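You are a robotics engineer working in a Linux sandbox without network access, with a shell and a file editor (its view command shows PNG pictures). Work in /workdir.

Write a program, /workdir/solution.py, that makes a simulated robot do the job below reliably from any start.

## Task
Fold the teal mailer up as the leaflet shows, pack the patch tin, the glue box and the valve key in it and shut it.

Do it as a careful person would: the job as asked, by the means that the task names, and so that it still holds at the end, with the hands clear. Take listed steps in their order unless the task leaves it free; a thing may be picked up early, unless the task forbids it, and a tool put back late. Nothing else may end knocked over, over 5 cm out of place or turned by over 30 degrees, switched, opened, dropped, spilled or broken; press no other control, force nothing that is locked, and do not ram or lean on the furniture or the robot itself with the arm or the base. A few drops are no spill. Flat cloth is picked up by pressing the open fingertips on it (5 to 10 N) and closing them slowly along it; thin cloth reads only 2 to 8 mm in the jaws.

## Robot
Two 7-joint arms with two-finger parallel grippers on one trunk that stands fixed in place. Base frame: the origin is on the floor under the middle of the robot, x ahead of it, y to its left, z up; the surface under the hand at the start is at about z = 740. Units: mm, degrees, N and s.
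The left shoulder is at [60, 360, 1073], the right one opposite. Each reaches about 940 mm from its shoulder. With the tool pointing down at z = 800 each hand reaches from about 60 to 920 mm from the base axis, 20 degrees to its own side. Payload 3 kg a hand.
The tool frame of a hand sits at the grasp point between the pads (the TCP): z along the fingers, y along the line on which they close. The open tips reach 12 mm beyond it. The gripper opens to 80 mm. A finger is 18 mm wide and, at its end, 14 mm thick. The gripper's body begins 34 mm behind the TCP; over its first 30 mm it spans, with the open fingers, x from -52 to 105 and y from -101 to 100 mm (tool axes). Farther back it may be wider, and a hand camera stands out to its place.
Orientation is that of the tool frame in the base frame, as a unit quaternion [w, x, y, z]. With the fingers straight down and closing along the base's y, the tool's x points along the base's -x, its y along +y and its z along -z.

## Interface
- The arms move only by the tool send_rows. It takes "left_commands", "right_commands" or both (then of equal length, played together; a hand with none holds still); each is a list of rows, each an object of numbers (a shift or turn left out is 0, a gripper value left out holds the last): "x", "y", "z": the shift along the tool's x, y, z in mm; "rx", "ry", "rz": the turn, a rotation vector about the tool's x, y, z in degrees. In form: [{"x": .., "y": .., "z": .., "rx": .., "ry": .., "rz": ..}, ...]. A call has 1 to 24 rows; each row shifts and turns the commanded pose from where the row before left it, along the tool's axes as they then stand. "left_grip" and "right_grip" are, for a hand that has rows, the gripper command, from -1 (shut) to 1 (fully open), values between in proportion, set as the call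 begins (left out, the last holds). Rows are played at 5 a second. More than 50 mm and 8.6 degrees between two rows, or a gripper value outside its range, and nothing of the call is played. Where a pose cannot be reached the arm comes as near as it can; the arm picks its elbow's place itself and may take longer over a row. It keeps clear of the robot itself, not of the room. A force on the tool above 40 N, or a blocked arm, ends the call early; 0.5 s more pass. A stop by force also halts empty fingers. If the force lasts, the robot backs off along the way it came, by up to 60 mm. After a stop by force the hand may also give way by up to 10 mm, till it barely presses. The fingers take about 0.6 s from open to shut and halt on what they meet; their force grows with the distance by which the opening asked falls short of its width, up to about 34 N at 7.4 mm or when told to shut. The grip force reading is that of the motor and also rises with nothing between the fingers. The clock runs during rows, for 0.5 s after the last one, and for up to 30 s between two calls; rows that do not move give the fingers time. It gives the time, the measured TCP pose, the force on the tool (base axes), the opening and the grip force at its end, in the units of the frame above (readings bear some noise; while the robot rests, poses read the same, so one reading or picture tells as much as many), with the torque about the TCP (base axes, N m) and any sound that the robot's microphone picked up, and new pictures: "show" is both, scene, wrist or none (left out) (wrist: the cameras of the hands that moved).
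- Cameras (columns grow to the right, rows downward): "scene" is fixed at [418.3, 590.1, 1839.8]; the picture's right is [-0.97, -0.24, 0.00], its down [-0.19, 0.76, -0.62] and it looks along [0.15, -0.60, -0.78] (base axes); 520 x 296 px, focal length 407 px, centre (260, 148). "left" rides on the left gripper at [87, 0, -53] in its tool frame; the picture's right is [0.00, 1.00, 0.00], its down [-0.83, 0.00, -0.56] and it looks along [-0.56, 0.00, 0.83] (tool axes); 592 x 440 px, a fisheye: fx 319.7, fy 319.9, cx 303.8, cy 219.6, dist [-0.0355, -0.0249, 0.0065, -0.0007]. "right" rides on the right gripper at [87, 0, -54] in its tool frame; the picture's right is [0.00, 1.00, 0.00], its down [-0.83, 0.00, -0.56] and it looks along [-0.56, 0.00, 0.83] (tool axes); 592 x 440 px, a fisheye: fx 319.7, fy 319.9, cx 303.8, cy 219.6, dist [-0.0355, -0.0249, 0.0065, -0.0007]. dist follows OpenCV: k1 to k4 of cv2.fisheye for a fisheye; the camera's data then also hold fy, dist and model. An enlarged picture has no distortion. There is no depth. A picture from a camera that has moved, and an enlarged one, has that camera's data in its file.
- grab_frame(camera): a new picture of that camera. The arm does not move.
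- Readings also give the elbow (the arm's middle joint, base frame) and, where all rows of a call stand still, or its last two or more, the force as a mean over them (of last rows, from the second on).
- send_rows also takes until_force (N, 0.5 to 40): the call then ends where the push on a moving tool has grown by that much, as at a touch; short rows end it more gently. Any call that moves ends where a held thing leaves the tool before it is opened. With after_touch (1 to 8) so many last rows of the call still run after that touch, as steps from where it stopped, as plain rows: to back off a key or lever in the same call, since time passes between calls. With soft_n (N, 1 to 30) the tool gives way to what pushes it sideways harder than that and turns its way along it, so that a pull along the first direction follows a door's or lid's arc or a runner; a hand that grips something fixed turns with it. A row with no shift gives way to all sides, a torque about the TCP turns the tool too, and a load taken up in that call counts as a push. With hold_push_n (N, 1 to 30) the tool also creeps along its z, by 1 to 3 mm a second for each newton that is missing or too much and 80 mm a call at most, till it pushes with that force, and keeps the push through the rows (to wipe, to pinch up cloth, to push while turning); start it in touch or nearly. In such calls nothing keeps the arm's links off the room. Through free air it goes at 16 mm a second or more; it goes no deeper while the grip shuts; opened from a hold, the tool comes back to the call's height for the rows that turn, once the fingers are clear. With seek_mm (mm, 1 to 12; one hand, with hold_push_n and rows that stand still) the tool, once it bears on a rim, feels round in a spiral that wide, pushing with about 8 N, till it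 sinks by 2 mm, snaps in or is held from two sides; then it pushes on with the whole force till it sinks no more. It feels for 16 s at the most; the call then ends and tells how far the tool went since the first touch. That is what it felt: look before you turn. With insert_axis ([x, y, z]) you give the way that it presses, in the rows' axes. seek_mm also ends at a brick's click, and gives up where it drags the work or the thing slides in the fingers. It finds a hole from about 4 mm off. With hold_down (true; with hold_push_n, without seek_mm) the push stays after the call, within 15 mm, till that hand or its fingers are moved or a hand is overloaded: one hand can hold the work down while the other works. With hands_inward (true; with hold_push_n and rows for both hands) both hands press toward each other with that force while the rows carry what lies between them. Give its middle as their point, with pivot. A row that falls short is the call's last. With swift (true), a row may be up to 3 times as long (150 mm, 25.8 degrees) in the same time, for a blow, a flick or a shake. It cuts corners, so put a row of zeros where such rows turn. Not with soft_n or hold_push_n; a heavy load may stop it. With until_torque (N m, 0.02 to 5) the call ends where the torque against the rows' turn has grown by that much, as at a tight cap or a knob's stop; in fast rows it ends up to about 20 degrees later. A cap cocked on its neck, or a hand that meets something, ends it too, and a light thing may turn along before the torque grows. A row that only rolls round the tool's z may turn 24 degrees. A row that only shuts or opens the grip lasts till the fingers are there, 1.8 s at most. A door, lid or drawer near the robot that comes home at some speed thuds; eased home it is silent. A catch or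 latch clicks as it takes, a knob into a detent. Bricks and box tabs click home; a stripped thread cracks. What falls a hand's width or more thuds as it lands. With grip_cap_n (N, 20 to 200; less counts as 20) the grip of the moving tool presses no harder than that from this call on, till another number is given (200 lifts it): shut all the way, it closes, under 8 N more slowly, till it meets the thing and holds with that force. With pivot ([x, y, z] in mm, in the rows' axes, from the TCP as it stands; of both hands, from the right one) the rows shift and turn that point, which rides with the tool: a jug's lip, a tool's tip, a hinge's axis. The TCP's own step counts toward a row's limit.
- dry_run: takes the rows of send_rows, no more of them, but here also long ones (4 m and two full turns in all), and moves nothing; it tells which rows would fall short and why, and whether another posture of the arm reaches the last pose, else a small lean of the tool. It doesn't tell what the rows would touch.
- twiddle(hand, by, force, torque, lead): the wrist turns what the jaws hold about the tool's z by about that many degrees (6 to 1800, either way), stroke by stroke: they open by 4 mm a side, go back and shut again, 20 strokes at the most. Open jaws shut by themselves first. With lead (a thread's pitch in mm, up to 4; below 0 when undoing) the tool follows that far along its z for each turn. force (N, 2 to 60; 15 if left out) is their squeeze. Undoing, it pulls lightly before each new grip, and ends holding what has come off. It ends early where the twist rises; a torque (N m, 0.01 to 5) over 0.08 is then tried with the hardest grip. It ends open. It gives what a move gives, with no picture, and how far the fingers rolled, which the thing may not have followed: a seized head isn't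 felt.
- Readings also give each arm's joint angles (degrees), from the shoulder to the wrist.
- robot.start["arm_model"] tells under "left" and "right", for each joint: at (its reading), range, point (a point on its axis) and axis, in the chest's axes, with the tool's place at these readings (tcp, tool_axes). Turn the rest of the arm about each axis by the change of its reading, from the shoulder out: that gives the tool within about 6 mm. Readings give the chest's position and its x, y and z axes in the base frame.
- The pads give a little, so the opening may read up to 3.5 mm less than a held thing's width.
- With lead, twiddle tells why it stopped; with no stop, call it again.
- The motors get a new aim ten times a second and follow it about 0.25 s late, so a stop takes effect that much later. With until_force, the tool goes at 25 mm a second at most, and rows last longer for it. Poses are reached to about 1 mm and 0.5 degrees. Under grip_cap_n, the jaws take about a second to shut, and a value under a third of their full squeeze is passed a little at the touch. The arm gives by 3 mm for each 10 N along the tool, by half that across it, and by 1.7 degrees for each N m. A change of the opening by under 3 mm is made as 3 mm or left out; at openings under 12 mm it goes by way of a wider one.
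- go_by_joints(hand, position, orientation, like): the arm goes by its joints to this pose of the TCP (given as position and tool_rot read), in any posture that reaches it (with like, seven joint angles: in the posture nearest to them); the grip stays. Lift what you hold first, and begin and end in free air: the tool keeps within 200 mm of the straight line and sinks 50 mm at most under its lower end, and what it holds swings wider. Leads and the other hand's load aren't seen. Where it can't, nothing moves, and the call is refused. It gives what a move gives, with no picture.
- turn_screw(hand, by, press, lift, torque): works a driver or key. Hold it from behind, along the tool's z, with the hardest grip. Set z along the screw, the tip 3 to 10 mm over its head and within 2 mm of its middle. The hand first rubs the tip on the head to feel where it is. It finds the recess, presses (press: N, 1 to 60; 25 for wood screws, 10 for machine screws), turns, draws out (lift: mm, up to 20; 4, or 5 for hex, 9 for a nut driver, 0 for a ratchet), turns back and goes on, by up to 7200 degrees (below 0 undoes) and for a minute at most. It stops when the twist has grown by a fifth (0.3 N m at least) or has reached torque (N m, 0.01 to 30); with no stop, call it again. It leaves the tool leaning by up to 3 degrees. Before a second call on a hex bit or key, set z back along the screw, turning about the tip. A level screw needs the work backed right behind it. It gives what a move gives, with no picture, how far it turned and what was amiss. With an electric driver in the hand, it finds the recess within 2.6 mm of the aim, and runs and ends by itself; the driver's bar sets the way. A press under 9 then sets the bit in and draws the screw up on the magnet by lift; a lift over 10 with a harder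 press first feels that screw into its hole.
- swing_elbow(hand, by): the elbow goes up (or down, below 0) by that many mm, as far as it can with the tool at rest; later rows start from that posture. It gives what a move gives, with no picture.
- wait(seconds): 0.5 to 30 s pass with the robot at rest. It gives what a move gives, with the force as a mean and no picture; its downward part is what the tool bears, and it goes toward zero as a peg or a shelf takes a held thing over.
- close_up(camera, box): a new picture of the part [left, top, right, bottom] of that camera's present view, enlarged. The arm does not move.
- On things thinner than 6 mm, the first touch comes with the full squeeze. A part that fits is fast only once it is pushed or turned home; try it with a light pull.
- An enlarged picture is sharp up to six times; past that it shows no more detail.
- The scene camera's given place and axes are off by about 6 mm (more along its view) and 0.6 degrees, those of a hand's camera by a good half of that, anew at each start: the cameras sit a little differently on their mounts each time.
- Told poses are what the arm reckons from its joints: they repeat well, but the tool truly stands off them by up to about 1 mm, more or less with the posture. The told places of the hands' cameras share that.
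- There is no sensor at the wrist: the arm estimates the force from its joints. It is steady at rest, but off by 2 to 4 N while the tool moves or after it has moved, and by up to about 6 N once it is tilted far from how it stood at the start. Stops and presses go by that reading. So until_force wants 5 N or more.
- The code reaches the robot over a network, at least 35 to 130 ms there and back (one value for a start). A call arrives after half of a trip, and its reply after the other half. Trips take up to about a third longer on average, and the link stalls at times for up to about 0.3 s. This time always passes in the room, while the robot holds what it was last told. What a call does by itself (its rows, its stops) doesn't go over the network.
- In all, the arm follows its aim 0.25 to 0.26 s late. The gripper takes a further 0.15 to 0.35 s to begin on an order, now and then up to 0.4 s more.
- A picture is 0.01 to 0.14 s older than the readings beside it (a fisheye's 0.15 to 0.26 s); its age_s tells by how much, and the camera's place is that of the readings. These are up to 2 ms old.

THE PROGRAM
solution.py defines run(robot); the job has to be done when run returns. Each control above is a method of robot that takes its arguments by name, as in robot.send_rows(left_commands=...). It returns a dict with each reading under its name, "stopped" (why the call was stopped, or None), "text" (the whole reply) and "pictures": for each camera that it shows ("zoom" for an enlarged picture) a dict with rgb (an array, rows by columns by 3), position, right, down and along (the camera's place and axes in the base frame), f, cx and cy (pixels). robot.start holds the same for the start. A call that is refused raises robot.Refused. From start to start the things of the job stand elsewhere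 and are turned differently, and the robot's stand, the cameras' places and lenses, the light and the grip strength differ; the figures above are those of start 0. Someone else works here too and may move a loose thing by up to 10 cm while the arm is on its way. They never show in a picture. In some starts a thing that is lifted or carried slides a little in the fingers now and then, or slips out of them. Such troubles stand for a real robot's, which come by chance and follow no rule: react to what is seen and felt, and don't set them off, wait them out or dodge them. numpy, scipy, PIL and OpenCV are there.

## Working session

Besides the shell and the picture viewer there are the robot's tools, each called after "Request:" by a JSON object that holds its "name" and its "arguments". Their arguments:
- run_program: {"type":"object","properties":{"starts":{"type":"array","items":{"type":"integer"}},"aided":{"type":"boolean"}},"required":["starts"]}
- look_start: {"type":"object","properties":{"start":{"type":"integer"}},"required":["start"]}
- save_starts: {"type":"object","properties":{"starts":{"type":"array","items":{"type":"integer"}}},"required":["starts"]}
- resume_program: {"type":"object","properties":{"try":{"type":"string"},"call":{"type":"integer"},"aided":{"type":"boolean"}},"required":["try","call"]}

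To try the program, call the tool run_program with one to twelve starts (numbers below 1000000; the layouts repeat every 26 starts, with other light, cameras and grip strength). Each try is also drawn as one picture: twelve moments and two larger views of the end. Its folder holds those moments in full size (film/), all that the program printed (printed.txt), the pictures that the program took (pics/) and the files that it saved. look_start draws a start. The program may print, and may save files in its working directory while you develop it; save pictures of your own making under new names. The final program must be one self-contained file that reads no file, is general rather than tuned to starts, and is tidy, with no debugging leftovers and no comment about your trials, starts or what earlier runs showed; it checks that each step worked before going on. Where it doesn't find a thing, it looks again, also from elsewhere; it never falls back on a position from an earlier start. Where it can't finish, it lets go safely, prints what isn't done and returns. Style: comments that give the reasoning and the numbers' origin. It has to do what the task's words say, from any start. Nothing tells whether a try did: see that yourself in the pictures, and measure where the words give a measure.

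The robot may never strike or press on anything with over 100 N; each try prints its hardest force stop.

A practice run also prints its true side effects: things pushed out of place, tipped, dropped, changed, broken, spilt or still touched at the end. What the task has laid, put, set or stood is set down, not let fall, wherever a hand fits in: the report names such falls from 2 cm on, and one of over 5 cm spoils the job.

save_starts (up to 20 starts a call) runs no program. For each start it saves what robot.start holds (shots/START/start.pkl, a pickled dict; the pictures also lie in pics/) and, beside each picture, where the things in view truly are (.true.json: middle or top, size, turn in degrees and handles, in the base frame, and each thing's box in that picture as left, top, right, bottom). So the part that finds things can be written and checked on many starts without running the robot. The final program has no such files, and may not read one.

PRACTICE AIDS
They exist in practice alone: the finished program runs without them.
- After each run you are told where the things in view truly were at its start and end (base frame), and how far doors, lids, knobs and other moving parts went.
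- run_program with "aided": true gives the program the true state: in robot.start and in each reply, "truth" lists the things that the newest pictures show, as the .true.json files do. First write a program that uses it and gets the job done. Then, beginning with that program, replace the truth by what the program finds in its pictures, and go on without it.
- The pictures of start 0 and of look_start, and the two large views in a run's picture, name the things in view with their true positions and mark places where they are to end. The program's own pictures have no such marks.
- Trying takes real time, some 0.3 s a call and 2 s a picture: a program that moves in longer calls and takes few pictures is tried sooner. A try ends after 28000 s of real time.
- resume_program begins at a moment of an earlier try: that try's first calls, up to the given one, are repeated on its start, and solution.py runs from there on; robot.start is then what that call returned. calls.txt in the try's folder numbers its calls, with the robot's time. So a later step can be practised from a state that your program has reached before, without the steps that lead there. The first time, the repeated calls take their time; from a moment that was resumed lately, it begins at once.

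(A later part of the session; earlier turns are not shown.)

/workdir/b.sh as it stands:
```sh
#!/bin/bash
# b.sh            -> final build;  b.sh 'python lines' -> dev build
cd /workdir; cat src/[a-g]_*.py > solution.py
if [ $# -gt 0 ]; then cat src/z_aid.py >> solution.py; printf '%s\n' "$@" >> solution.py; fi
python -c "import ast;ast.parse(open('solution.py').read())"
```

```bash
cd /workdir && cat src/f_poses.py
```

```text
# ---------------------------------------------------------------------------------------------
# Where the fingers go. The right hand works on the right side, the left hand holds.
# ---------------------------------------------------------------------------------------------

SHUT = (-FINGER_Y, FINGER_Y)  # the y that the two shut fingers span
UPRIGHT = {'back wall': 90}
LID_HINGE = vec(WALL_U, 0, LID_CREASE - WALL_U + CARD / 2)  # with the back wall upright
LATCHED = {'outer wall': 89.5, 'wall top': 83, 'inner wall': 96, 'front ear': 89.5, 'back ear': 89.5}


# A thing is taken a little before its middle, by a hand that leans to the robot: both keep the
# hand's back off the open lid. The hand's body is longer than the mailer is wide and rests 42 mm over
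# the fingertips, so in the mailer they stop 21 mm up, with the thing 12 mm over the floor panel.
GRASP = reach_with((0, 0, TIP), (-4, 0, 6), tool(0, FRONT, 10))
CARRY_HEIGHT, DROP_HEIGHT = 76.0, 15.0


def looking_pose():
    """The camera looks down on the mailer at 48° from 330 mm, from the side and a little in front.

    From there both upright lid and flat flaps are in the picture, and clear of the fingers."""
    eye = vec(0, 0, 70) + 330 * vec(-cosd(48) * cosd(70), -cosd(48) * sind(70), sind(48))
    return reach_with((87, 0, -53), eye, tool(70, -110, 16))


# At the front edge the right hand leans to its own shoulder, where its wrist can only bend far
# enough with the elbow swung out. Both hands stand askew, which keeps their wrists apart.
ASKEW = 30
ELBOW_OUT = [-48, 65, 82, 158, -122, 65, 95]


def under_front(hinge_u, length, angle, gap=0.0, grab=15.0):
    """Shut fingers, leaning over the table's edge, carry the front edge round a crease at hinge_u.

    At first the edge rides on the fingers' corner, grab from their end; later their end pushes."""
    axes, hinge = tool(ASKEW, FRONT + ASKEW, 35), vec(hinge_u, -45, CARD / 2)
    along, below = vec(-cosd(angle), 0, sind(angle)), vec(-sind(angle), 0, -cosd(angle))
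    under = hinge + length * along + (CARD / 2 + gap) * below
    if angle > 55:
        return reach_with((-FINGER_X, -FINGER_Y, TIP), under - grab * along, axes)
    return reach_with((-FINGER_X, -FINGER_Y, TIP - grab), under, axes)


def under_lid(angle, gap=0.0):
    """Shut fingers from the right carry the side edge of the tuck, and with it the back wall."""
    side = np.interp(angle, (20, 50), (RIGHT - 15, RIGHT))  # far out, the wrist has to stay nearer
    axes, grab = tool(side, side, 45), np.interp(angle, (60, 100), (15, 22))
    corners = np.array([(x, y, z) for y in SHUT for x, z in
                        ((FINGER_X, TIP - grab), (FINGER_X, TIP), (-FINGER_X, TIP))]) @ axes.T
    below = vec(sind(angle), 0, -cosd(angle))
    position = vec(WALL_U, -71.5, CARD / 2) + 176 * vec(cosd(angle), 0, sind(angle))
    position[1] -= (axes @ vec(FINGER_X, 0, TIP - grab))[1]
    return position + below * (CARD / 2 + gap - (corners @ below).min()), axes


def at_ear(ear, wall, angle, axes, ys, height, lever, gap):
    """The finger between ys, its end at this height, touches the ear's outer face at lever."""
    sign = 1 if ear == 'right back ear' else -1
    point, panel = panel_point(ear, {ear: angle, PANELS[ear][0]: wall}, sign * WALL_U,
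                               -EAR_CREASE - lever, 0)
    ends = fingertip(axes, ys)
    lowest = ends[:, 2].min()
    # A leaning finger may touch the ear's top edge, 50 mm up, before its end touches the face.
    higher = ends + np.outer((lowest + 50 - height - ends[:, 2]) / axes[2, 2], axes[:, 2])
    position, _ = touching(point, panel[:, 2], axes, np.vstack([ends, higher]), gap)
    up = sign * panel[:, 0]
    return position + up * (height - lowest - position[2]) / up[2], axes


def at_front_ear(angle, gap=0.0):
    return at_ear('right front ear', 88, angle, tool(0, RIGHT, 12), SHUT, 22, 28, gap)


def at_back_ear(wall, angle, opening, gap=0.0):
    """The hand leans away from the lid, and turns with the ear so that only a fingertip touches."""
    if opening:
        side, ys = np.interp(angle, (0, 100), (-96, -135)), (-opening / 2 - FINGER_Y, -opening / 2)
    else:
        side, ys = np.interp(angle, (40, 120), (-115, -150)), SHUT
    wall += 0 if gap else 8 * cosd(angle)  # nothing holds the back wall, so it gives way a little
    return at_ear('right back ear', wall, angle, tool(side + 180, side, 27), ys, 28,
                  np.interp(angle, (20, 80), (37, 33)), gap)


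def astride_front_wall(angle, up=0.0):
    pose = reach_with((0, 0, TIP), (-WALL_U, 56, 37 + up), tool(-90, LEFT, 30))
    return swung(pose, vec(-WALL_U, 0, CARD / 2), turn(Y, angle - 90))


def astride_lid(wall, lid, roll=0.0):
    """The left hand takes the lid from its side, across the tuck's crease; it can roll the mailer."""
    point, _ = panel_point('lid', {'back wall': wall, 'lid': lid}, TUCK_CREASE - 6, 54)
    pose = reach_with((0, 0, TIP), point, turn(Y, 90 - wall - lid) @ tool(-90, LEFT, 55))
    return swung(pose, vec(0, WALL_V, 0), turn(X, -roll))


def under_flap(angle):
    """Shut fingers from the right carry the side flap by its end."""
    axes, length = tool(-90, RIGHT, 45), FLAP_END - WALL_V
    along, below = vec(0, -cosd(angle), sind(angle)), vec(0, -sind(angle), -cosd(angle))
    end = vec(-42, -WALL_V, CARD / 2) + length * along + CARD / 2 * below
    if angle > 45:
        return reach_with((FINGER_X, 0, TIP), end - 18 * along, axes)
    return reach_with((FINGER_X, 0, TIP - 18), end, axes)


ROLL_OPENING = 46.0


def rolling(outer, rolled, gap=0.0):
    """The inner finger raises the side flap and rolls it over; the other ends up outside the wall."""
    axes, top = tool(0, RIGHT, 8), min(0.6 * rolled, 65)  # the wall's top takes most of the roll first
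    angles = {'right outer wall': outer, 'right wall top': top, 'right inner wall': rolled - top}
    if outer < 82:
        end, panel = panel_point('right inner wall', angles, -8, -FLAP_END, -gap)
        return reach_with((0, ROLL_OPENING / 2 + FINGER_Y, TIP - 18.5), end, axes)
    point, panel = panel_point('right inner wall', angles, -8, -ROLL_CREASE - 36, 0)
    corners = np.array([(0, ROLL_OPENING / 2 + y, TIP) for y in (0, FINGER_Y)]) @ axes.T
    return touching(point, panel[:, 2], axes, corners, gap)


def astride_side_wall():
    """The left hand takes the finished left wall from the front, clear of the lid and its wings."""
    return reach_with((0, 0, TIP), (-20, 84.5, 41), tool(0, FRONT, 30))


def astride_tuck(angle):
    point, _ = panel_point('tuck', {**UPRIGHT, 'tuck': angle}, TUCK_CREASE + 14, -57)
    return reach_with((0, 0, TIP), point, turn(Y, -angle) @ tool(90))


def on_tuck(angle, gap=0.0):
    """Shut fingers push the tuck down: by its end while that stands up, then on its face."""
    axes, angles = tool(90, RIGHT, 10), {**UPRIGHT, 'tuck': angle}
    if angle <= 90:
        end, _ = panel_point('tuck', angles, TUCK_END, -40, 0)
        return touching(end, -Z, axes, fingertip(axes, SHUT), gap + CARD / 2 * cosd(angle))
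    point, panel = panel_point('tuck', angles, TUCK_CREASE + 37, -40, 0)
    return touching(point, panel[:, 2], axes, fingertip(axes, SHUT), gap)


WING_OPENING, WING_LEVER = 50.0, 36.0


def at_wing(angle, opening=WING_OPENING, gap=0.0):
    """The front finger pushes the wing round; the rear one comes to stand behind the lid."""
    axes = tool(-90, RIGHT, 72)
    point, panel = panel_point('right wing', {**UPRIGHT, 'right wing': angle}, LID_CREASE + 55,
                               -WING_CREASE - WING_LEVER, 0)
    front = -np.sign(axes[0, 1])
    finger = fingertip(axes, (front * opening / 2, front * (opening / 2 + FINGER_Y)))
    position, _ = touching(point, panel[:, 2], axes, finger, gap)
    position[2] = point[2] - TIP * axes[2, 2]
    return position, axes


# The tuck, bent to 112°, clears the front wall by 6 mm as it goes in, and stays ahead of the wings.
# With the lid it then makes a roof, on which two fingertips 42 mm apart sit 34 mm from the ridge.
# On a shorter lever the tuck pushes back so hard that the mailer slides away from under the fingers.
ROOF_ANGLE, ROOF_OPENING, ROOF_LEVER = 112.0, 42.0, 34.0


def on_roof(lid, tuck=ROOF_ANGLE, gap=0.0):
    axes = tool(90, BACK, (180 - ROOF_ANGLE) / 2)
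    point, panel = panel_point('tuck', {**UPRIGHT, 'tuck': tuck}, TUCK_CREASE + ROOF_LEVER, 0, 0)
    front = -np.sign(axes[0, 1])
    finger = fingertip(axes, (front * ROOF_OPENING / 2, front * (ROOF_OPENING / 2 + FINGER_Y)))
    return swung(touching(point, panel[:, 2], axes, finger, gap), LID_HINGE, turn(Y, -lid))


def on_lid(angle):
    """The rear finger presses the lid; the hand rights itself, so that the other clears the front wall."""
    axes = tool(90, FRONT, np.interp(angle, (64, 70, 76, 90), (30, 20, 8, -8)))
    point, panel = panel_point('lid', {**UPRIGHT, 'lid': angle}, TUCK_CREASE - ROOF_LEVER + 1, 0, 0)
    rear = np.sign(axes[0, 1])
    finger = fingertip(axes, (rear * ROOF_OPENING / 2, rear * (ROOF_OPENING / 2 + FINGER_Y)))
    return touching(point, panel[:, 2], axes, finger)
```

```bash
cd /workdir && sed -n 1,360p src/g_job.py
```

```text
# ---------------------------------------------------------------------------------------------
# The job
# ---------------------------------------------------------------------------------------------

BASE = {'x': 0.0, 'y': 0.0, 'yaw': 0.0}  # the base frame, raised to the table top


def around(place, reach):
    return [(middle - reach, middle + reach) for middle in place[:2]]


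def other(side):
    return HANDS[side == 'left']


def set_after(angle, share):
    """Folded card springs back: it keeps a share, about 0.55, of any bend beyond the first 10°."""
    return share * (angle - 10)


class Job:
    def __init__(self, robot):
        self.robot, self.arms = robot, Arms(robot)
        self.mounts = {camera: np.zeros(6) for camera in (*HANDS, 'scene')}
        self.woods = {}
        self.mailer = self.edge = None
        self.last_seen = None  # the mailer at the last look, and the pictures of that look
        self.pictures = []
        self.doubts = {}  # the hinges that were moved since the last look, and how far to search
        self.places = {}  # of the things on the table
        self.surveyed = []
        self.working = 'right'
        self.share = 0.55
        self.latched = set()  # the side walls whose tab was heard to click

    def hand(self, name, frame=None):
        return Hand(self.arms, name, frame or self.mailer)

    def pair(self, side):
        """The working hand, which is that of this side, and the holding hand."""
        self.working = side
        return [Hand(self.arms, name, self.mailer, side == 'left') for name in (side, other(side))]

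    # ----- Looking

    def view(self, camera):
        picture = self.robot.grab_frame(camera=camera)['pictures'][camera]
        try:
            self.woods[camera] = wood_colour(picture)
        except Trouble:
            if camera not in self.woods:
                raise
        return View(camera, picture, self.mounts[camera], self.woods[camera])

    def overview(self, x):
        """Pictures of the table from high up, with the cameras this far ahead."""
        left, right = (Hand(self.arms, name, BASE, name == 'left') for name in HANDS)
        for hand in (left, right):
            hand.go((vec(*hand.aim[0][:2], max(hand.aim[0][2], 260)), hand.aim[1]), 80)
            self.arms.by_joints(hand.name, hand.to_base((vec(x, -330, 300), tool(90)))[0])
        views = []
        for y in (-480, -170):
            pose = vec(x, y, 300), tool(90)
            left.go(pose, beside=(right, pose), still=2)
            views += [self.view(name) for name in HANDS]
        pose = vec(x, -330, 300), tool(90)
        left.go(pose, beside=(right, pose))
        return views

    def survey(self):
        """Finds the blank, the table's edge and the things; the blank then calibrates the cameras."""
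        for x in (560, 640, 480):
            self.surveyed += self.overview(x)
            self.mailer, self.edge = find_blank(self.surveyed), find_edge(self.surveyed)
            if self.mailer and self.edge:
                break
        else:
            raise Trouble('the blank or the edge of the table is not to be seen')
        # Seen with the hand spun different ways, a camera's offset parts from the blank's place.
        views = list(self.surveyed)
        axes, origin = world_placements(self.mailer)['floor']
        x, y, _ = axes @ vec(75, 0, 0) + origin  # the blank's middle
        over = {'x': max(x, 560), 'y': np.clip(y, -120, 120), 'yaw': 0.0}  # where both hands reach
        hands = [Hand(self.arms, name, over, name == 'left') for name in HANDS]
        hands[1].withdraw()
        for hand in hands:
            for pose in (vec(-50, 0, 220), tool(0)), (vec(-35, 20, 200), tool(150, 150, 28)):
                hand.withdraw(pose[1])
                hand.go(pose, still=2)
                views.append(self.view(hand.name))
            hand.withdraw(looking_pose()[1])
        self.calibrate(views)
        self.last_seen, self.edge = self.mailer, find_edge(self.surveyed) or self.edge
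        for thing in THINGS:
            self.find(thing, self.surveyed)

    def calibrate(self, views):
        for _ in range(2):
            self.mailer, found = fine_fit(views, self.mailer, self.mailer,
                                          {'x': 20, 'y': 20, 'yaw': 10}, calibrate=True)
        if found < 0.6:
            raise Trouble('the blank is not the shape expected')

    def pictures_of_mailer(self, names):
        frame = {'x': max(self.mailer['x'], 460), 'y': self.mailer['y'], 'yaw': 0.0}  # within easy reach
        hands = [Hand(self.arms, name, frame, name == 'left') for name in names]
        pose = looking_pose()
        for hand in hands:
            hand.withdraw(pose[1], 80)
        first, second = hands[0], hands[-1]
        first.go(pose, 80, beside=(second, pose), step=45, still=2)
        views = [self.view(name) for name in names]
        pose = first.turning_place(), pose[1]
        first.go(pose, beside=(second, pose), step=45)
        return views

    def expect(self, angles, doubt=30):
        """Notes where hinges should come to rest, for the next look to start from."""
        self.mailer = {**self.mailer, **angles}
        self.doubts.update(dict.fromkeys(angles, doubt))

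    def look(self, names=HANDS):
        """Fits the model anew: the mailer's place, and above all the hinges that were moved."""
        self.pictures = self.pictures_of_mailer(names)
        self.fit(self.pictures)
        self.last_seen, self.doubts = self.mailer, {}

    def fit(self, views):
        """Starts from what is expected; if that fits badly, from the last look, then further afield."""
        # Hinges that no step touched still creep by a degree or two, and the lid's weight makes the
        # back wall sag. Those of a latched wall are fixed.
        creep = {**dict.fromkeys(PANELS, 1.5), 'floor': 0.3, 'back wall': 4}
        fixed = {f'{side} {name}': angle for side in self.latched for name, angle in LATCHED.items()}
        if len(self.latched) == 2:
            fixed.update({'front wall': 89.5, 'back wall': 90})
        creep.update(dict.fromkeys(fixed, 0.3))
        place = {'x': 24, 'y': 24, 'yaw': 12}
        near = {**place, **self.doubts}
        far = {'x': 110, 'y': 110, 'yaw': 40, 'floor': 14, 'back wall': 30, 'front wall': 30,
               **{key: 2 * doubt for key, doubt in self.doubts.items()}}
        best = None, -1.0
        for guess, doubts in ((self.mailer, near), (self.mailer, place), (self.last_seen, near),
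                              (self.mailer, far)):
            guess = {**guess, **fixed}
            mailer, found = fine_fit(views, rough_fit(views, guess, doubts), guess, {**creep, **doubts})
            if found > best[1] + 0.04:
                best = mailer, found
            if found > 0.85:
                break
        self.mailer = best[0]
        return best[1]

    def find(self, thing, views):
        """Searches the pictures for the thing anywhere on the table within reach."""
        place = thing.find(views, (self.edge[0] - 20, self.edge[0] + 420), (-650, 550))
        self.places[thing.name] = place
        return place

    # ----- Steps, tried again while a look shows that they didn't work

    def ensure(self, what, done, step, *args, tries=3):
        for _ in range(tries):
            if done():
                return
            try:
                step(*args)
            except Trouble as trouble:
                print(f'{what}: {trouble}')
                self.let_go()
            self.look()
        if not done():
            raise Trouble(f'could not {what}')

    def let_go(self):
        """Opens the hands a little and draws them back along their fingers, the holding one last."""
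        self.arms.pressing, self.arms.carrying = {}, False
        for name in (self.working, other(self.working)):
            hand = self.hand(name, BASE)
            if hand.aim[0][2] < 200:
                try:
                    hand.grip(min(hand.opening + 22, 80), grip_cap_n=200)
                    hand.go(backed_off(hand.aim, 80), step=20, retries=2)
                except Trouble as trouble:
                    print(f'{name} hand: {trouble}')

    def on_table(self, depth, y=0.0):
        """The frame that lies square to the table's edge, so far behind it, before the robot."""
        x, yaw = self.edge
        return {'x': x + depth / cosd(yaw) - y * np.tan(np.radians(yaw)), 'y': y, 'yaw': yaw}

    def lies_at(self, goal, slack):
        return (abs(self.mailer['x'] - goal['x']) < slack and abs(self.mailer['y'] - goal['y']) < 20
                and abs(wrap(self.mailer['yaw'] - goal['yaw'])) < 4.5)

    def slide(self, goal):
        """Presses the open fingers on the floor panel and drags it; card slips, so they overshoot."""
        hand = self.hand('left')
        shift = 1.1 * vec(goal['x'] - self.mailer['x'], goal['y'] - self.mailer['y'], 0) @ hand.axes
        spin = np.clip(1.3 * wrap(goal['yaw'] - self.mailer['yaw']), -70, 70)
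        # The card turns only while it slides, by 1° in 8 mm; loops of 15 mm radius lengthen the way.
        loops = max(0, round((8 * abs(spin) - np.linalg.norm(shift)) / 94 + 0.2))
        walls_up = self.mailer['front wall'] > 30
        spot, start = vec(-8 * walls_up, 0, CARD), tool(0 if walls_up else -spin / 2)
        hand.come_to((spot + vec(0, 0, 110), start), 80)
        hand.press(spot, (0, 0, TIP), start, 4.5, start=17 if self.mailer['floor'] > 3 else 6)
        position = hand.aim[0]
        self.arms.pressing.clear()
        self.mailer = {**self.mailer, **goal, 'floor': 0.0}
        self.doubts.update(x=np.linalg.norm(shift) + 20, y=np.linalg.norm(shift) + 20, yaw=abs(spin) + 10)
        hand.go([(position + part * shift + 15 * (turn(Z, 360 * loops * part) @ X - X),
                  turn(Z, part * spin) @ start) for part in np.linspace(0, 1, 12 * loops + 2)[1:]],
                step=9, swing=3, still=1, retries=5)
        hand.go((hand.measured[0] + 8 * Z, hand.aim[1]), step=4)
        hand.lift(110)

    def come_to_front(self, work):
        position, axes = under_front(-WALL_U, 57, 0)
        work.withdraw()
        self.arms.by_joints(work.name, work.to_base((position + vec(-20, -20, 150), axes))[0], ELBOW_OUT)
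        work.grip(0, 1)

    def crease_lid_up(self):
        """Flat card gives a finger no purchase, except where it overhangs the table.

        So the back wall is held down and the floor lifted by the overhanging front. The crease keeps
        some 14°, which later lifts the lid's edge off the table."""
        work, hold = self.pair('right')
        holding, start = tool(-180, BACK, 8), under_front(WALL_U, 160, 0, 10)
        self.come_to_front(work)
        hold.come_to((vec(80, 0, 110), holding), 80)
        hold.press((85, 0, CARD), (FINGER_X, 0, TIP), holding, 9)
        self.expect({'floor': 14, 'back wall': 14}, 16)
        work.go([shifted(start, -18, 0, 60), shifted(start, -18, 0, 0)])
        work.go(start, step=10)
        work.go([under_front(WALL_U, 160, angle) for angle in range(0, 43, 3)], still=1)
        work.go([under_front(WALL_U, 160, angle) for angle in range(42, 5, -3)])
        work.shift(-22, 0, 0)
        work.shift(0, 0, 100)
        hold.lift(100)

    def fold_front_wall(self):
        """Bends it as far as it goes, 160°, and holds it there: the crease sets further with time."""
        work, hold = self.pair('right')

        def under(angle, gap=0.0):
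            return under_front(-WALL_U, 57, angle, gap, np.interp(angle, (100, 140), (15, 3)))

        holding, begin = tool(-160, BACK + 20, 12), max(self.mailer['front wall'] - 15, 0)
        self.come_to_front(work)
        hold.come_to((vec(36, 22, 110), holding), 64)
        hold.press((36, 22, CARD), (FINGER_X, 0, TIP), holding, 9, start=14)
        self.expect({'front wall': 88}, 40)
        self.expect({f'{side} front ear': -35 for side in HANDS})  # the table brushes them outward
        work.go([shifted(under(begin, 10), -18, 0, 60), shifted(under(begin, 10), -18, 0, 0)])
        work.go(under(begin, 10), step=10)
        work.go([under(angle) for angle in [*span(begin, 132, 8), *range(135, 163, 3)]], still=2)
        self.arms.wait(8)
        work.go([under(angle) for angle in range(156, 60, -8)])
        work.shift(-12, 0, 0)
        work.shift(0, 0, 90)
        hold.lift(110)

    def fold_back_wall(self):
        """Half way with the floor held down; then, with that hand moved out to the flap, to 145°."""
        work, hold = self.pair('right')
        wall, on_flap = self.mailer['back wall'], tool(-90, LEFT, 12)
        start = under_lid(wall, 10)
        start = shifted(start, 0, 0, max(0, 17.5 - start[0][2]))  # the fingertips pass 2.5 mm over the table
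        work.come_to((vec(start[0][0], -210, max(130, start[0][2])), start[1]), 0)
        self.expect({'back wall': 67, 'floor': 0}, 40)
        self.expect({'lid': 4}, 10)
        if wall < 28:
            hold.come_to((vec(-8, 0, 110), tool(0)), 80)
            hold.press((-8, 0, CARD), (0, 0, TIP), tool(0), 7, start=17)
            work.go(shifted(start, 0, -45, 12))
            work.go([shifted(start, 0, -35, 0), start], step=12)
            work.go([under_lid(angle) for angle in [*span(wall + 5, 80, 5), *range(75, 29, -5)]])
            hold.lift(110)
            wall = 30
        else:
            work.go(shifted(start, 0, -45, 0))
            work.go(start, step=15)
        hold.come_to((vec(0, 195, 110), on_flap), 70)
        hold.press((0, 197, CARD), (FINGER_X, 0, TIP), on_flap, 9)
        work.go([under_lid(angle) for angle in span(wall + 5, 145, 5)], still=1)
        work.go([under_lid(angle) for angle in range(140, 54, -5)])
        work.shift(0, -90, 0)
        hold.lift(110)

    def fold_ears(self, side):
        """Bends both ears of a side in, far enough for them to stay."""
        work, hold = self.pair(side)
        front, back = self.mailer['front wall'], self.mailer['back wall']
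        front_ear, back_ear = self.mailer[f'{side} front ear'], self.mailer[f'{side} back ear']
        # The front ear swings just over the floor, so its wall has to be held upright.
        hold.come_to(shifted(astride_front_wall(front), -10, 20, 70), 40)
        hold.go([astride_front_wall(front, 35), astride_front_wall(front)], step=15)
        self.pinch(hold, CARD)
        hold.go(astride_front_wall(88, -1), swing=4, still=1)
        self.expect({f'{side} front ear': 88, f'{side} back ear': 77}, 40)

        if back_ear < 35:  # half way first, to make room for the hand at the front ear
            start = at_back_ear(back, 0, 50, 12)
            work.come_to(shifted(start, 0, -45, 70), 50)
            work.go([shifted(start, 0, -45, 0), start], step=20)
            work.go([at_back_ear(back, angle, 50) for angle in [*range(0, 101, 10), *range(90, 29, -10)]])
            work.shift(0, -45, 0)
            work.shift(0, 0, 90)

        start = at_front_ear(front_ear, 12)
        work.come_to(shifted(start, -5, -30, 80), 0)
        work.go([shifted(start, 0, 0, 60), start], step=25)
        work.go([at_front_ear(angle) for angle in span(front_ear, 180, 10)], still=1)
        work.go([at_front_ear(angle) for angle in range(170, 79, -10)])
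        work.shift(0, -15, 0)
        work.shift(0, -40, 70)

        start = at_back_ear(back, 48, 0, 8)
        work.go(shifted(start, 0, -45, 70))
        work.go([shifted(start, 5, -35, 0), start], step=20)
        work.go([at_back_ear(back, angle, 0) for angle in [*range(50, 151, 10), *range(140, 69, -10)]])
        work.shift(0, -30, 0)
        work.shift(-10, -40, 90)

        hold.go(astride_front_wall(front, -1), swing=4)
        hold.grip(40)
        hold.go(astride_front_wall(front, 45), step=20)
        hold.shift(0, 40, 50)

    @staticmethod
    def pinch(hand, thickness):
        hand.grip(0, 4)
        if not thickness - 2 < hand.opening < thickness + 2.5:
            raise Trouble(f'the {hand.name} hand holds {hand.opening} mm, not {thickness} mm')

    def fold_side_wall(self, side):
        """Raises the side flap and rolls it over the ears until its tab clicks into the floor.

        The other hand holds the lid. That keeps the back wall upright, so that its ear is low enough
        for the flap to pass, and it rolls the mailer to lift the flat flap off the table."""
        _, hold = self.pair(side)
        back, lid = self.mailer['back wall'], self.mailer['lid']
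        hold.come_to(backed_off(astride_lid(back, lid), 70), 60)
        hold.go(astride_lid(back, lid), step=15)
        self.pinch(hold, CARD)
        self.expect({'back wall': 89}, 20)
        hold.go([astride_lid(angle, lid) for angle in span(back, 89, 3)], still=1)
        if self.mailer[f'{side} outer wall'] < 20:
            self.raise_flap(side, lid)
            self.look([side])
        self.roll_flap(side)
        hold.grip(60)
        hold.go(backed_off(hold.aim, 80), step=25)

    def raise_flap(self, side, lid):
        work, hold = self.pair(side)
        start = reach_with((FINGER_X, 0, TIP), (-42, -185, 32), under_flap(0)[1])
        work.come_to(shifted(start, 0, -60, 80), 0)
        self.expect({f'{side} outer wall': 34})
        hold.go([astride_lid(89, lid, roll) for roll in span(0, 11, 1.5)], still=1)
```

```bash
cd /workdir && sed -n 361,700p src/g_job.py
```

```text
        work.go(shifted(start, 0, -50, 0))
        work.go(start, step=15)
        work.go(under_flap(25), beside=(hold, astride_lid(89, lid)), step=6, still=1)
        work.go([under_flap(angle) for angle in [*range(30, 81, 5), *range(75, 29, -5)]])
        work.shift(0, -60, 0)
        work.shift(0, 0, 80)

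    def roll_flap(self, side):
        work, _ = self.pair(side)
        outer, clicks = min(self.mailer[f'{side} outer wall'], 80), self.arms.clicks
        start = rolling(outer, 0, 10)
        work.come_to(shifted(start, 0, -30, 70), ROLL_OPENING)
        work.go([shifted(start, 0, -30, 0), start], step=20)
        self.expect({f'{side} outer wall': 60, f'{side} wall top': 45, f'{side} inner wall': 50}, 45)
        work.go([rolling(angle, 0) for angle in span(outer, 90, 5)]
                + [rolling(91, rolled) for rolled in range(10, 151, 10)], still=1)
        clamp = reach_with((0, 0, TIP), (-8, -85, 24), tool(0))
        work.go(clamp, 24, step=3, still=1)
        for leans in ((14, 18, 22), (20, 26)):
            # Leaning the clamped wall inward levers its tab down into the slot.
            work.grip(0, 4)
            for lean in leans:
                if self.arms.clicks == clicks:
                    work.go((clamp[0] - 0.15 * lean * Z, turn(X, -lean) @ clamp[1]), swing=2, still=1)
            work.grip(36, 3)
            work.go(clamp, swing=5)
            if self.arms.clicks > clicks:
                self.latched.add(side)
                self.doubts = {f'{side} outer wall': 30, 'back wall': 20}
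                break
        work.shift(0, 0, 90)

    def side_is_done(self, side):
        return side in self.latched and self.mailer[f'{side} outer wall'] > 84

    def hold_side_wall(self, hold):
        hold.come_to(backed_off(astride_side_wall(), 75), 34)
        hold.go(astride_side_wall(), step=20)
        self.pinch(hold, 9.5)

    @staticmethod
    def leave_side_wall(hold):
        hold.grip(34)
        hold.go(backed_off(hold.aim, 75), step=25)
        hold.shift(0, 140, 20)

    def drag(self, goal):
        """Draws the tray over the table by the side wall that leads the way."""
        side = 'right' if goal['y'] > self.mailer['y'] else 'left'
        self.hold_side_wall(self.pair(side)[1])
        self.mailer = {**self.mailer, **goal}
        _, hold = self.pair(side)
        hold.go(astride_side_wall(), step=12, swing=3, still=1)
        self.leave_side_wall(hold)

    def fold_tuck(self):
        """Turns it in the fingers to 70°, so that it stays slanted, and then pushes it down."""
        work, hold = self.pair('right')
        tuck = self.mailer['tuck']
        self.hold_side_wall(hold)
        self.expect({'tuck': set_after(138, self.share)}, 40)
        if tuck < 25:
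            work.come_to(shifted(astride_tuck(0), 0, -100, 70), 40)
            work.go(shifted(astride_tuck(0), 0, 0, 60))
            work.go(astride_tuck(0), step=20)
            self.pinch(work, CARD)
            tuck = set_after(69, self.share)
            work.go([astride_tuck(angle) for angle in [*range(5, 71, 5), *span(65, tuck, 5)]])
            work.grip(30)
            work.go(backed_off(work.aim, 60), step=20)
        else:
            work.come_to(shifted(on_tuck(tuck, 40), 0, -100, 0), 30)
        work.go(on_tuck(tuck, 25), 0)
        work.go(on_tuck(tuck, 3), step=15)
        work.go([on_tuck(angle) for angle in span(tuck, 144, 6)], still=2)
        work.go([on_tuck(angle) for angle in range(134, 63, -10)])
        work.shift(0, 0, 40)
        self.leave_side_wall(hold)

    def fold_wing(self, side):
        """A wing finds its own way into the box only if it rests at 86° or more."""
        work, hold = self.pair(side)
        angle = np.clip(10 + 88 / self.share, 150, 172)  # at 172° it lies on the lid
        opening = CARD + WING_LEVER * sind(angle)
        self.hold_side_wall(hold)
        start = at_wing(0, gap=12)
        work.come_to(shifted(start, 0, -70, 30), WING_OPENING)
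        work.go([shifted(start, 0, -60, 0), start], step=20)
        self.expect({f'{side} wing': 94}, 40)
        work.go([at_wing(angle) for angle in range(0, 141, 10)], still=1)
        work.go(at_wing(angle, opening), opening, step=5, still=3)
        self.arms.wait(15)
        work.go(at_wing(140), WING_OPENING, step=5, still=2)
        work.go([at_wing(angle) for angle in range(130, 69, -10)])
        work.shift(0, -60, 0)
        self.leave_side_wall(hold)

    def settle(self):
        """Tips the mailer over its rear edge, so that the things slide to the back wall."""
        _, hold = self.pair('right')
        self.hold_side_wall(hold)
        for angles in (range(5, 51, 5), range(45, -1, -3)):
            hold.go([swung(astride_side_wall(), vec(WALL_U + CARD / 2, 0, 0), turn(Y, angle))
                     for angle in angles], still=3)
        self.leave_side_wall(hold)

    def shut_lid(self):
        """Carries lid and tuck down together until the tuck is inside; then presses the lid home."""
        work, _ = self.pair('right')
        lid, tuck = self.mailer['lid'], self.mailer['tuck']
        self.expect({'lid': 91, 'tuck': 88}, 60)
        if lid < 66:
            start = on_roof(lid, tuck, 8)
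            work.come_to(shifted(start, 0, -100, 60), ROOF_OPENING)
            work.go([shifted(start, 0, 0, 40), start], step=20)
            work.go([on_roof(lid, angle) for angle in span(tuck, ROOF_ANGLE, 5)], still=1)
            work.go([on_roof(angle) for angle in span(lid, 43, 3)], retries=0)
            self.enter_tuck(work)
        else:
            work.come_to(shifted(on_lid(70), 0, 0, 60), ROOF_OPENING)
            work.go(on_lid(70), step=10)
        work.go([on_lid(angle) for angle in range(72, 97, 2)], still=2, retries=0)
        work.shift(0, 0, 60)

    @staticmethod
    def enter_tuck(work):
        """The tuck's end passes the front wall's top at 60°; if it lands there, it holds the hand up."""
        way = [on_roof(angle) for angle in range(43, 65, 3)] + [on_lid(angle) for angle in (66, 68, 70)]
        for further_back in (0, 4, 8):
            path = [shifted(pose, further_back, 0, 0) for pose in way]
            work.go(path, still=2, retries=0)
            if work.measured[0][2] - work.aim[0][2] < 4:
                return
            work.go(path[::-1])
        raise Trouble('the tuck does not go in')

    def is_shut(self):
        """A lid can only rest this low with its tuck and wings inside."""
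        lid = lid_by_print(self.pictures, self.mailer)
        if lid is not None:
            self.mailer = {**self.mailer, 'lid': lid}
        return lid is not None and lid >= 90

    # ----- The things

    def place_of(self, thing):
        for x in (560, 640, 480):
            if not self.places.get(thing.name):
                self.surveyed = self.overview(x)
                self.find(thing, self.surveyed)
        if not self.places[thing.name]:
            raise Trouble(f'the {thing.name} is not to be seen')
        return self.places[thing.name]

    def over(self, name, thing, place, yaw):
        """The hand, in a frame on the thing whose u runs along it and as near to yaw as may be."""
        yaw += wrap(place[2] - yaw, 180) * (thing.length > thing.width)
        return self.hand(name, {'x': place[0], 'y': place[1], 'yaw': yaw}), yaw

    def take(self, thing):
        """Picks the thing off the table; gives the hand, and the thing's yaw in the hand's frame."""
        place = self.place_of(thing)
        name = self.working = HANDS[int(place[1] < self.mailer['y'])]
        # The wrist turns further with its camera towards the arm's own side.
        hand, yaw = self.over(name, thing, place, 30 if name == 'right' else -30)
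        self.hand(name).withdraw(turn(Z, yaw - self.mailer['yaw']) @ GRASP[1])
        for _ in range(4):
            # It may be moved while the arm is on its way, so the hand goes down only on a fresh look.
            hand.go(shifted(GRASP, 0, 0, 130), 80, step=45, still=2)
            self.places[thing.name] = None
            before, place = place, thing.find([self.view(name)], *around(place, 150))
            if place is None:
                raise Trouble('it is no longer where it was')
            hand, yaw = self.over(name, thing, place, yaw)
            if np.hypot(*np.subtract(place, before)[:2]) < 8:
                break
        hand.go([shifted(GRASP, 0, 0, 90), shifted(GRASP, 0, 0, 20)], thing.width + 26, step=25)
        if not hand.go(GRASP, step=5, still=1, until_force=10):
            raise Trouble('the fingers met something on the way down')
        hand.grip(0, 6, grip_cap_n=20)  # the glue box is a light carton
        # After a fall it may lie on its side.
        if min(abs(hand.opening + 1 - width) for width in (thing.width, HEIGHT)) > 5:
            raise Trouble(f'the fingers closed to {hand.opening} mm')
        self.arms.carrying = True
        return hand, place[2] - yaw

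    def release(self, hand):
        self.arms.carrying = False
        hand.grip(hand.opening + 10, 3, grip_cap_n=200)
        hand.shift(0, 0, 30, step=10)
        hand.shift(0, 0, 100)

    def busy_area(self, plan, goals):
        """Where the blank will slide and the hands will pass lower than the things' tops."""
        busy = np.zeros(plan.points.shape[:2], np.uint8)

        def mark(frame, polygon):
            corners = np.array(polygon, float) @ turn(Z, frame['yaw'])[:2, :2].T + (frame['x'], frame['y'])
            cv2.fillPoly(busy, [np.int32((corners - plan.points[0, 0])[:, ::-1] / plan.cell)], 1)

        for start, end, polygons in ((self.mailer, goals[0], [panel[3] for panel in PANELS.values()]),
                                     (*goals, [rectangle(-55, 55, -FLAP_END, FLAP_END)])):
            for part in np.linspace(0, 1.15, 12):
                for polygon in polygons:
                    mark({key: start[key] + part * (end[key] - start[key]) for key in BASE}, polygon)
        mark(goals[0], rectangle(150, 260, -190, 0))  # the hand under the lid
        mark(goals[0], rectangle(-60, 60, 0, 240))  # the hand on the left flap
        mark(goals[1], rectangle(-110, 110, -330, 330))  # the hands at the ears and the side flaps
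        mark(goals[1], ring(50, 190, 18))  # a hand that took a thing from here would brush the lid
        return busy

    def clear_the_way(self, goals):
        """Sets aside each thing that lies where the folding needs room."""
        plan = Plan((self.edge[0] - 50, 850), (-650, 550), 5)
        room = cv2.distanceTransform(1 - self.busy_area(plan, goals), cv2.DIST_L2, 5) * plan.cell
        bare = plan.votes(self.surveyed, [view.wood for view in self.surveyed], 0) > 0.4
        bare = np.pad(cv2.medianBlur(np.uint8(bare), 3)[1:-1, 1:-1], 1)
        elbow_room = cv2.distanceTransform(bare, cv2.DIST_L2, 5) * plan.cell

        def distance(place):
            return np.linalg.norm(plan.points - place[:2], axis=-1)

        def is_clear(thing):
            return room.flat[np.argmin(distance(self.place_of(thing)))] > thing.length / 2 + 22

        def set_aside(thing):
            free = (room > thing.length / 2 + 36) & (elbow_room > thing.length / 2 + 25)
            for neighbour in set(THINGS) - {thing}:
                free &= distance(self.place_of(neighbour)) > 115
            if not free.any():
                raise Trouble('there is no room for it')
            nearest = np.argmin(np.where(free, distance(self.place_of(thing)), np.inf))
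            self.move(thing, plan.points.reshape(-1, 2)[nearest])

        for thing in THINGS:
            self.ensure(f'set the {thing.name} aside', lambda: is_clear(thing), set_aside, thing, tries=5)

    def move(self, thing, spot):
        """Carries it just high enough to clear the other things."""
        hand, yaw = self.take(thing)
        shift = (vec(*spot, TABLE) - hand.origin) @ hand.axes
        hand.go([shifted(GRASP, 0, 0, 24), shifted(GRASP, *(shift + 24 * Z))], step=25)
        hand.go([shifted(GRASP, *(shift + height * Z)) for height in (5, 3.5, 2, 1, 0.3)], step=5, still=1,
                until_force=8)
        self.release(hand)
        self.places[thing.name] = (*spot, yaw + hand.yaw)

    def in_mailer_frame(self, place):
        return (vec(*place[:2], 0) - vec(self.mailer['x'], self.mailer['y'], 0)) @ turn(Z, self.mailer['yaw'])

    def pack(self, thing):
        u, v, _ = self.in_mailer_frame(self.place_of(thing))
        # If it has fallen beside the mailer, the hand, 105 mm round, would meet a wall or a wing.
        if np.hypot(max(abs(u) - WALL_U, 0), max(abs(v) - 125, 0)) < 110:
            self.drag({'y': self.mailer['y'] + v - np.copysign(245, v)})
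            return
        hand, yaw = self.take(thing)
        hand.shift(0, 0, 30, step=15)
        hand.shift(0, 0, CARRY_HEIGHT - 30)
        hand = self.hand(hand.name)
        (u, v, z), axes = hand.aim
        wide = hand.side * max(hand.side * v, 250)  # the body reaches 101 mm, the wings 124 mm
        hand.go([(vec(u, wide, z), axes), (vec(-30, hand.side * 250, z), GRASP[1]),
                 shifted(GRASP, -4, thing.slot, CARRY_HEIGHT)], step=30, swing=6, still=2)
        # It may have slid in the fingers, and the glue box has only 5 mm to spare at each end.
        carried = *(hand.origin + hand.axes @ vec(-4, thing.slot, 0))[:2], hand.yaw + yaw
        seen = thing.refine([self.view(hand.name)], carried, CARRY_HEIGHT)
        slid = np.subtract(seen, carried) @ hand.axes[:, 0]
        slot = shifted(GRASP, -slid, thing.slot, DROP_HEIGHT)
        hand.go(shifted(slot, 0, 0, CARRY_HEIGHT - DROP_HEIGHT - 8), step=10)
        hand.go(slot, step=5, still=1, until_force=8)
        # Against the back wall the things leave the tuck its 3 mm behind the front wall.
        hand.shift(5, 0, 0, step=3, still=1)
        self.release(hand)

    def seen_inside(self, thing):
        """The thing's u, if the last look shows it in the mailer."""
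        place = thing.find(self.pictures, *around([self.mailer['x'], self.mailer['y']], 130), CARD)
        if place is None:
            return None
        u, v, _ = self.in_mailer_frame(place)
        return u if abs(u) < WALL_U and abs(v) < WALL_V else None

    def tuck_has_room(self):
        """It comes down at u = -47, lower than the things' tops; the longest reaches 45 mm each way."""
        return all(u is None or u > 0 for u in map(self.seen_inside, THINGS))

    # ----- All of it, in the leaflet's order

    def do(self):
        def rests(name, least):
            return lambda: self.mailer[name] > least

        self.survey()
        # 79 mm behind the edge the front wall overhangs by 30 mm. Once the front and back walls are
        # up, the mailer goes further in, to where the arms have room for their leaning poses.
        at_edge, further_in = (self.on_table(79, max(0, 430 - self.edge[0]) / 2),
                               self.on_table(580 - self.edge[0]))
        self.clear_the_way((at_edge, further_in))
        self.look()
        self.ensure('slide the blank to the edge', lambda: self.lies_at(at_edge, 6), self.slide, at_edge,
                    tries=7)
        self.ensure('lift the lid off the table', rests('back wall', 9), self.crease_lid_up)
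        self.ensure('fold the front wall', rests('front wall', 79), self.fold_front_wall)
        self.share = self.mailer['front wall'] / 158
        self.ensure('fold the back wall', rests('back wall', 55), self.fold_back_wall)
        self.ensure('slide the mailer in', lambda: self.lies_at(further_in, 15), self.slide, further_in,
                    tries=5)
        for side in ('right', 'left'):
            self.ensure(f'fold the {side} ears',
                        lambda: min(self.mailer[f'{side} {end} ear'] for end in ('front', 'back')) > 58,
                        self.fold_ears, side)
        for side in HANDS:
            self.ensure(f'fold the {side} wall', lambda: self.side_is_done(side), self.fold_side_wall, side)
        for thing in THINGS:
            self.ensure(f'pack the {thing.name}', lambda: self.seen_inside(thing) is not None, self.pack,
                        thing, tries=8)
        self.ensure('draw the mailer back', lambda: self.lies_at(further_in, 25), self.drag, further_in)
        self.ensure('fold the tuck', rests('tuck', 55), self.fold_tuck)
        for side in ('right', 'left'):
            self.ensure(f'fold the {side} wing', rests(f'{side} wing', 85), self.fold_wing, side)
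        with suppress(Trouble):  # the lid is worth trying even so
            self.ensure('make room for the tuck', self.tuck_has_room, self.settle, tries=2)
        self.ensure('shut the lid', self.is_shut, self.shut_lid)


def run(robot):
    job = Job(robot)
    try:
        job.do()
    except (Trouble, robot.Refused) as trouble:
        print(f'Not done: {trouble}')
        job.let_go()
    else:
        print('The mailer is folded, packed and shut.')
```

```bash
cd /workdir && cat src/z_aid.py; cat sm.sh rs.sh ed.py; ls; ls -d tries/* 2>/dev/null | tail -15
```

```text
# ===== dev only
import pickle, traceback, copy, time
np.set_printoptions(precision=1, suppress=True, linewidth=200)
SH = {'floor': 'tip', 'front wall': 'F', 'back wall': 'B', 'lid': 'lid', 'tuck': 'tuck'}
SH.update({f'{s} {n}': s[0] + k for s in HANDS for n, k in (('front ear', 'fe'), ('back ear', 'be'), ('wing', 'w'), ('outer wall', 'o'), ('wall top', 't'), ('inner wall', 'i'))})
TN = {n: 'teal mailer ' + {'tuck': 'tuck flap'}.get(n, n.replace(' wing', ' lid wing')) for n in PANELS}
CALLS = []
_print, _log = print, open('log.txt', 'w')
def print(*a, **k):
    _print(*a, file=_log, flush=True); t = ' '.join(map(str, a))
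    if not t.startswith(('  L', '@', '  !', 'END')): _print(f'n{SPY.n}', t[:110])
class Spy:
    def __init__(s, r): s.r = r; s.start = r.start; s.Refused = r.Refused; s.n = 0; s.T = {}; s.last = r.start
    def __getattr__(s, k):
        def f(**kw):
            s.n += 1; o = getattr(s.r, k)(**kw); s.last = o
            if k == 'grab_frame': s.T.update({t['name']: t for t in o.get('truth', [])})
            odd = ' | '.join(l for l in o['text'].split('\n') if l and not l.startswith(('time_s', 'left_', 'right_', 'chest', 'left joints allow', 'right joints allow', 'truth', 'stops so far')))
            fr = [x for x in traceback.extract_stack() if x.name not in ('f', 'play', 'go', 'shift', 'grip', 'by_joints', 'wrapped', 'wait')]
            CALLS.append(dict(n=s.n, k=k, at=[(x.name, x.lineno) for x in fr[-3:]], odd=odd, kw=kw, **{a: b for a, b in o.items() if a.startswith(('left_', 'right_', 'time_s'))}))
            if odd and k != 'grab_frame':
                odd = odd.replace('; the commanded pose is now the measured one', '').replace(' (the readings are from after the stop)', '').replace('the force on the tool ', '').replace(', approached as far as the arm can', '')
                print(f'  ! {s.n} {fr[-1].name}:{fr[-1].lineno} {odd[:170]}')
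            return o
        return f
def true_state(T, prior):
    m = T.get('teal mailer')
    if not m: return None
    A = {n: T[TN[n]]['now'] for n in PANELS if TN[n] in T}; A['floor'] = float(m['tilt']) if m['tilt'] > 1.5 and A.get('back wall', 0) < 25 else 0.
    full = {**prior, **A}; P = placements(full); a = [P['floor'][0] @ vec(0, 0, 1.5) + P['floor'][1]]; b = [m['centre']]
    for n in ('front wall', 'back wall', 'left outer wall', 'right outer wall'):
        if TN[n] in T: a.append(P[n][0] @ vec(*PANELS[n][1], 1.5) + P[n][1]); b.append(T[TN[n]]['pivot'])
    a = np.array(a)[:, :2]; b = np.array(b)[:, :2]; da = a - a.mean(0); db = b - b.mean(0); y0 = m['yaw'] + 90
    yaw = np.degrees(np.arctan2((da[:, 0] * db[:, 1] - da[:, 1] * db[:, 0]).sum() + 8000 * sind(y0), (da * db).sum() + 8000 * cosd(y0)))
    c = b.mean(0) - turn(Z, yaw)[:2, :2] @ a.mean(0)
    return {'x': c[0], 'y': c[1], 'yaw': yaw, **A}
USE_TRUTH = False
STOP_AFTER = None
LOOKS = []
_fit, _pics, _cal, _view = Job.fit, Job.pictures_of_mailer, Job.calibrate, Job.view
def raw(views): return [(v.camera, {k: x for k, x in v.picture.items() if k != 'rgb'}, cv2.imencode('.png', v.picture['rgb'])[1], v.mount.copy()) for v in views]
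def dump(): pickle.dump(LOOKS, open('looks.pkl', 'wb')); pickle.dump((CALLS, STATES), open('calls.pkl', 'wb'))
def report(job, tr, tag, shown):
    m = job.mailer
    if tr is None:
        print(f"  L{len(LOOKS) - 1} n{job.robot.n} {tag} ({m['x']:.0f},{m['y']:.0f},{m['yaw']:.0f})", ' '.join(f'{SH[n]}={m[n]:.0f}' for n in shown if n in SH)); return
    print(f"  L{len(LOOKS) - 1} n{job.robot.n} {tag} ({tr['x']:.0f},{tr['y']:.0f},{tr['yaw']:.0f}) err", vec(*[m[k] - tr[k] for k in BASE]), ' '.join(f'{SH[n]}={tr[n]:.0f}({m[n] - tr[n]:+.0f})' for n in PANELS if n in tr and (n in shown or abs(m[n] - tr[n]) > 5)), *[f'{SH[n]}~{m[n]:.0f}' for n in shown if n in SH and n not in tr])
def pics(job, names): job.robot.T = {}; return _pics(job, names)
def fit(job, views):
    prior = dict(job.mailer); found = _fit(job, views); tr = true_state(job.robot.T, prior)
    LOOKS.append(dict(kind='look', views=raw(views), prior=prior, doubts=dict(job.doubts), truth=tr, T=dict(job.robot.T), est=dict(job.mailer), n=job.robot.n, places=dict(job.places), edge=job.edge, share=job.share, latched=set(job.latched))); dump()
    report(job, tr, f'q{found:.2f}', job.doubts)
    if USE_TRUTH and tr: job.mailer = {**job.mailer, **tr}
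    return found
def cal(job, views):
    _cal(job, views); tr = true_state(job.robot.T, job.mailer)
    LOOKS.append(dict(kind='cal', views=raw(views), truth=tr, T=dict(job.robot.T), est=dict(job.mailer), edge=job.edge)); dump()
    report(job, tr, f'edge {job.edge[0]},{job.edge[1]} {job.mounts["left"]} {job.mounts["right"]}', ())
Job.fit, Job.pictures_of_mailer, Job.calibrate = fit, pics, cal
_find = Thing.find
def find(s, views, *a, **k):
    o = _find(s, views, *a, **k); t = SPY.T.get(s.name)
    LOOKS.append(dict(kind='thing', name=s.name, views=raw(views) if len(views) <= 2 else None, truth=t, est=o, args=(a, k)))
    print(f'  L{len(LOOKS) - 1} {s.name}', None if o is None else vec(*o), '' if not (t and o) else f"err {vec(o[0] - t['centre'][0], o[1] - t['centre'][1], wrap(o[2] - t['yaw'], 180) * (s.length > s.width))}"); return o
Thing.find = find
_refine = Thing.refine
def refine(s, views, place, lift):
    o = _refine(s, views, place, lift); t = SPY.T.get(s.name)
    if lift > 20:
        LOOKS.append(dict(kind='held', name=s.name, views=raw(views), truth=t, est=o, args=(place, lift)))
        print(f'  L{len(LOOKS) - 1} held {s.name} slid', np.subtract(o, place), t and (vec(*t['centre']) - (*place[:2], TABLE + 8 + lift), t['tilt']))
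    return o
Thing.refine = refine
def announce(name):
    f = getattr(Job, name)
    def wrapped(job, *a, **k):
        print(f"@ {name} {' '.join(x if isinstance(x, str) else x.name for x in a if isinstance(x, (str, Thing)))} n{job.robot.n} {job.arms.reply['time_s']:.0f}s")
        o = f(job, *a, **k)
        if name == STOP_AFTER: job.look(); raise SystemExit
        return o
    setattr(Job, name, wrapped)
for n in 'slide crease_lid_up fold_front_wall fold_back_wall fold_ears fold_side_wall roll_flap fold_tuck fold_wing shut_lid take move pack drag settle'.split(): announce(n)
STATES, RESUME, STEP = {}, None, [0]
KEEP = ('mailer', 'mounts', 'woods', 'edge', 'places', 'share', 'doubts', 'last_seen', 'latched')
def counted(name):
    f = getattr(Job, name)
    def wrapped(job, *a, **k):
        STEP[0] += 1
        if RESUME and STEP[0] < RESUME['step']: return
        if RESUME and STEP[0] == RESUME['step']: job.__dict__.update(copy.deepcopy(RESUME['job'])); job.arms.aims = dict(RESUME['aims']); job.pictures = [View(c, {**p, 'rgb': np.zeros((440, 592, 3), np.uint8)}, m, job.woods[c]) for c, p, m in RESUME['cams']]
        STATES[job.robot.n] = copy.deepcopy(dict(step=STEP[0], n=job.robot.n, job={k: getattr(job, k) for k in KEEP if hasattr(job, k)}, aims=job.arms.aims, am=job.arms.models, cams=[(v.camera, {k: x for k, x in v.picture.items() if k != 'rgb'}, v.mount) for v in job.pictures]))
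        return f(job, *a, **k)
    setattr(Job, name, wrapped)
counted('ensure')
def resume_from(blob):
    global RESUME
    RESUME = pickle.loads(__import__('base64').b64decode(blob))
    def survey(job): job.__dict__.update(copy.deepcopy(RESUME['job']))
    Job.survey, Job.clear_the_way = survey, lambda *a: STEP.__setitem__(0, 3)
    look = Job.look
    Job.look = lambda job, *a, **k: look(job, *a, **k) if STEP[0] >= RESUME['step'] else None
_run = run
def run(robot):
    global SPY
    SPY = Spy(robot)
    if RESUME: SPY.n = RESUME['n']; SPY.start = {**robot.start, 'arm_model': RESUME['am']}
    try: (main if 'main' in globals() else _run)(SPY)
    except SystemExit: pass
    except Exception: [print(l) for l in traceback.format_exc().split('\n')[-8:]]
    dump()
    print('END', {n: (t['centre'], t['yaw'], t['tilt']) for n, t in SPY.T.items() if n in ('patch tin', 'glue box', 'valve key')})
#!/bin/bash
# sm.sh RUNNO -> summary of the logs
cd /workdir; for d in runs/$(printf %03d $1)_*; do echo "== $d"; python - $d <<'PY'
import sys,re
L=open(sys.argv[1]+'/log.txt').read().split('\n'); mx=0; ev=[]; vals=[]
for l in L:
    m=re.search(r'n\d+ q.*err \[(.*?)\](.*)',l)
    if m:
        e=[abs(float(x)) for x in m[1].split()]; mx=max(mx,e[0],e[1])
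        vals+=[v for v in m[2].split() if v.split('=')[0].split('~')[0] in('F','B','rbe','lbe','rw','lw','lid','tuck','tip')]
    if l.startswith('  !') and 'click' not in l and 'as much' not in l: ev.append(l.split()[1]+':'+l.split()[2].split(':')[0]+':'+('40N' if '40 N' in l else 'left' if 'held thing' in l else l.split('(')[-1][:60]))
print(' maxerr',mx,' '.join(vals)); print(' steps',' '.join(l.split()[1][:9] for l in L if l.startswith('@') and l.split()[1] in('slide','move','pack','drag','settle')),'|',*ev); print(' ',[l for l in L if l.startswith('END')])
PY
done
#!/bin/bash
# rs.sh RUN N [python lines] -> dev build that resumes the run at its call N
cd /workdir; r=$(python -c "from rdp import rd;print(rd('$1'))"); n=$2; shift; shift
blob=$(python -c "
import pickle,base64
S=pickle.load(open('$r/calls.pkl','rb'))[1]
if $n not in S: raise SystemExit(str(list(S)))
print(base64.b64encode(pickle.dumps(S[$n])).decode())") && ./b.sh "resume_from('$blob')" "$@" && echo $r
def sub(fn,a,b):
    fn='/workdir/src/'+[f for f in __import__('os').listdir('/workdir/src') if f[0]==fn][0]; s=open(fn).read(); assert s.count(a)==1,(fn,s.count(a),a); open(fn,'w').write(s.replace(a,b))
def block(fn,a,z,b):
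    """replace from a up to (not including) z"""
    fn='/workdir/src/'+[f for f in __import__('os').listdir('/workdir/src') if f[0]==fn][0]; s=open(fn).read(); assert s.count(a)==1,(fn,s.count(a),a); i=s.index(a); j=s.index(z,i+1) if z else len(s); open(fn,'w').write(s[:i]+b+s[j:])
b.sh
ba.py
ba2.py
cl.py
col.py
common.py
corr_63.1.pkl
corr_64.1.pkl
corr_64.15.pkl
corr_64.4.pkl
dev.py
e1.py
e10.py
e2.py
e3.py
e4.py
e5.py
e6.py
e7.py
e8.py
e9.py
ed.py
geo.py
k2.py
kin.py
last.sh
lib.py
mk.sh
mock.py
mont.py
o1.txt
o2.txt
p1.py
p2.py
pics
rdp.py
rs.sh
runs
shots
sm.sh
solution.py
src
st2.py
st3.py
start0
steps.py
t1.py
t10.py
t11.py
t12.py
t13.py
t14.py
t15.py
t16.py
t17.py
t18.py
t19.py
t2.py
t20.py
t21.py
t22.py
t23.py
t24.py
t25.py
t26.py
t27.py
t28.py
t29.py
t3.py
t30.py
t31.py
t32.py
t4.py
t5.py
t6.py
t7.py
t8.py
t9.py
tab.py
vis.py
```

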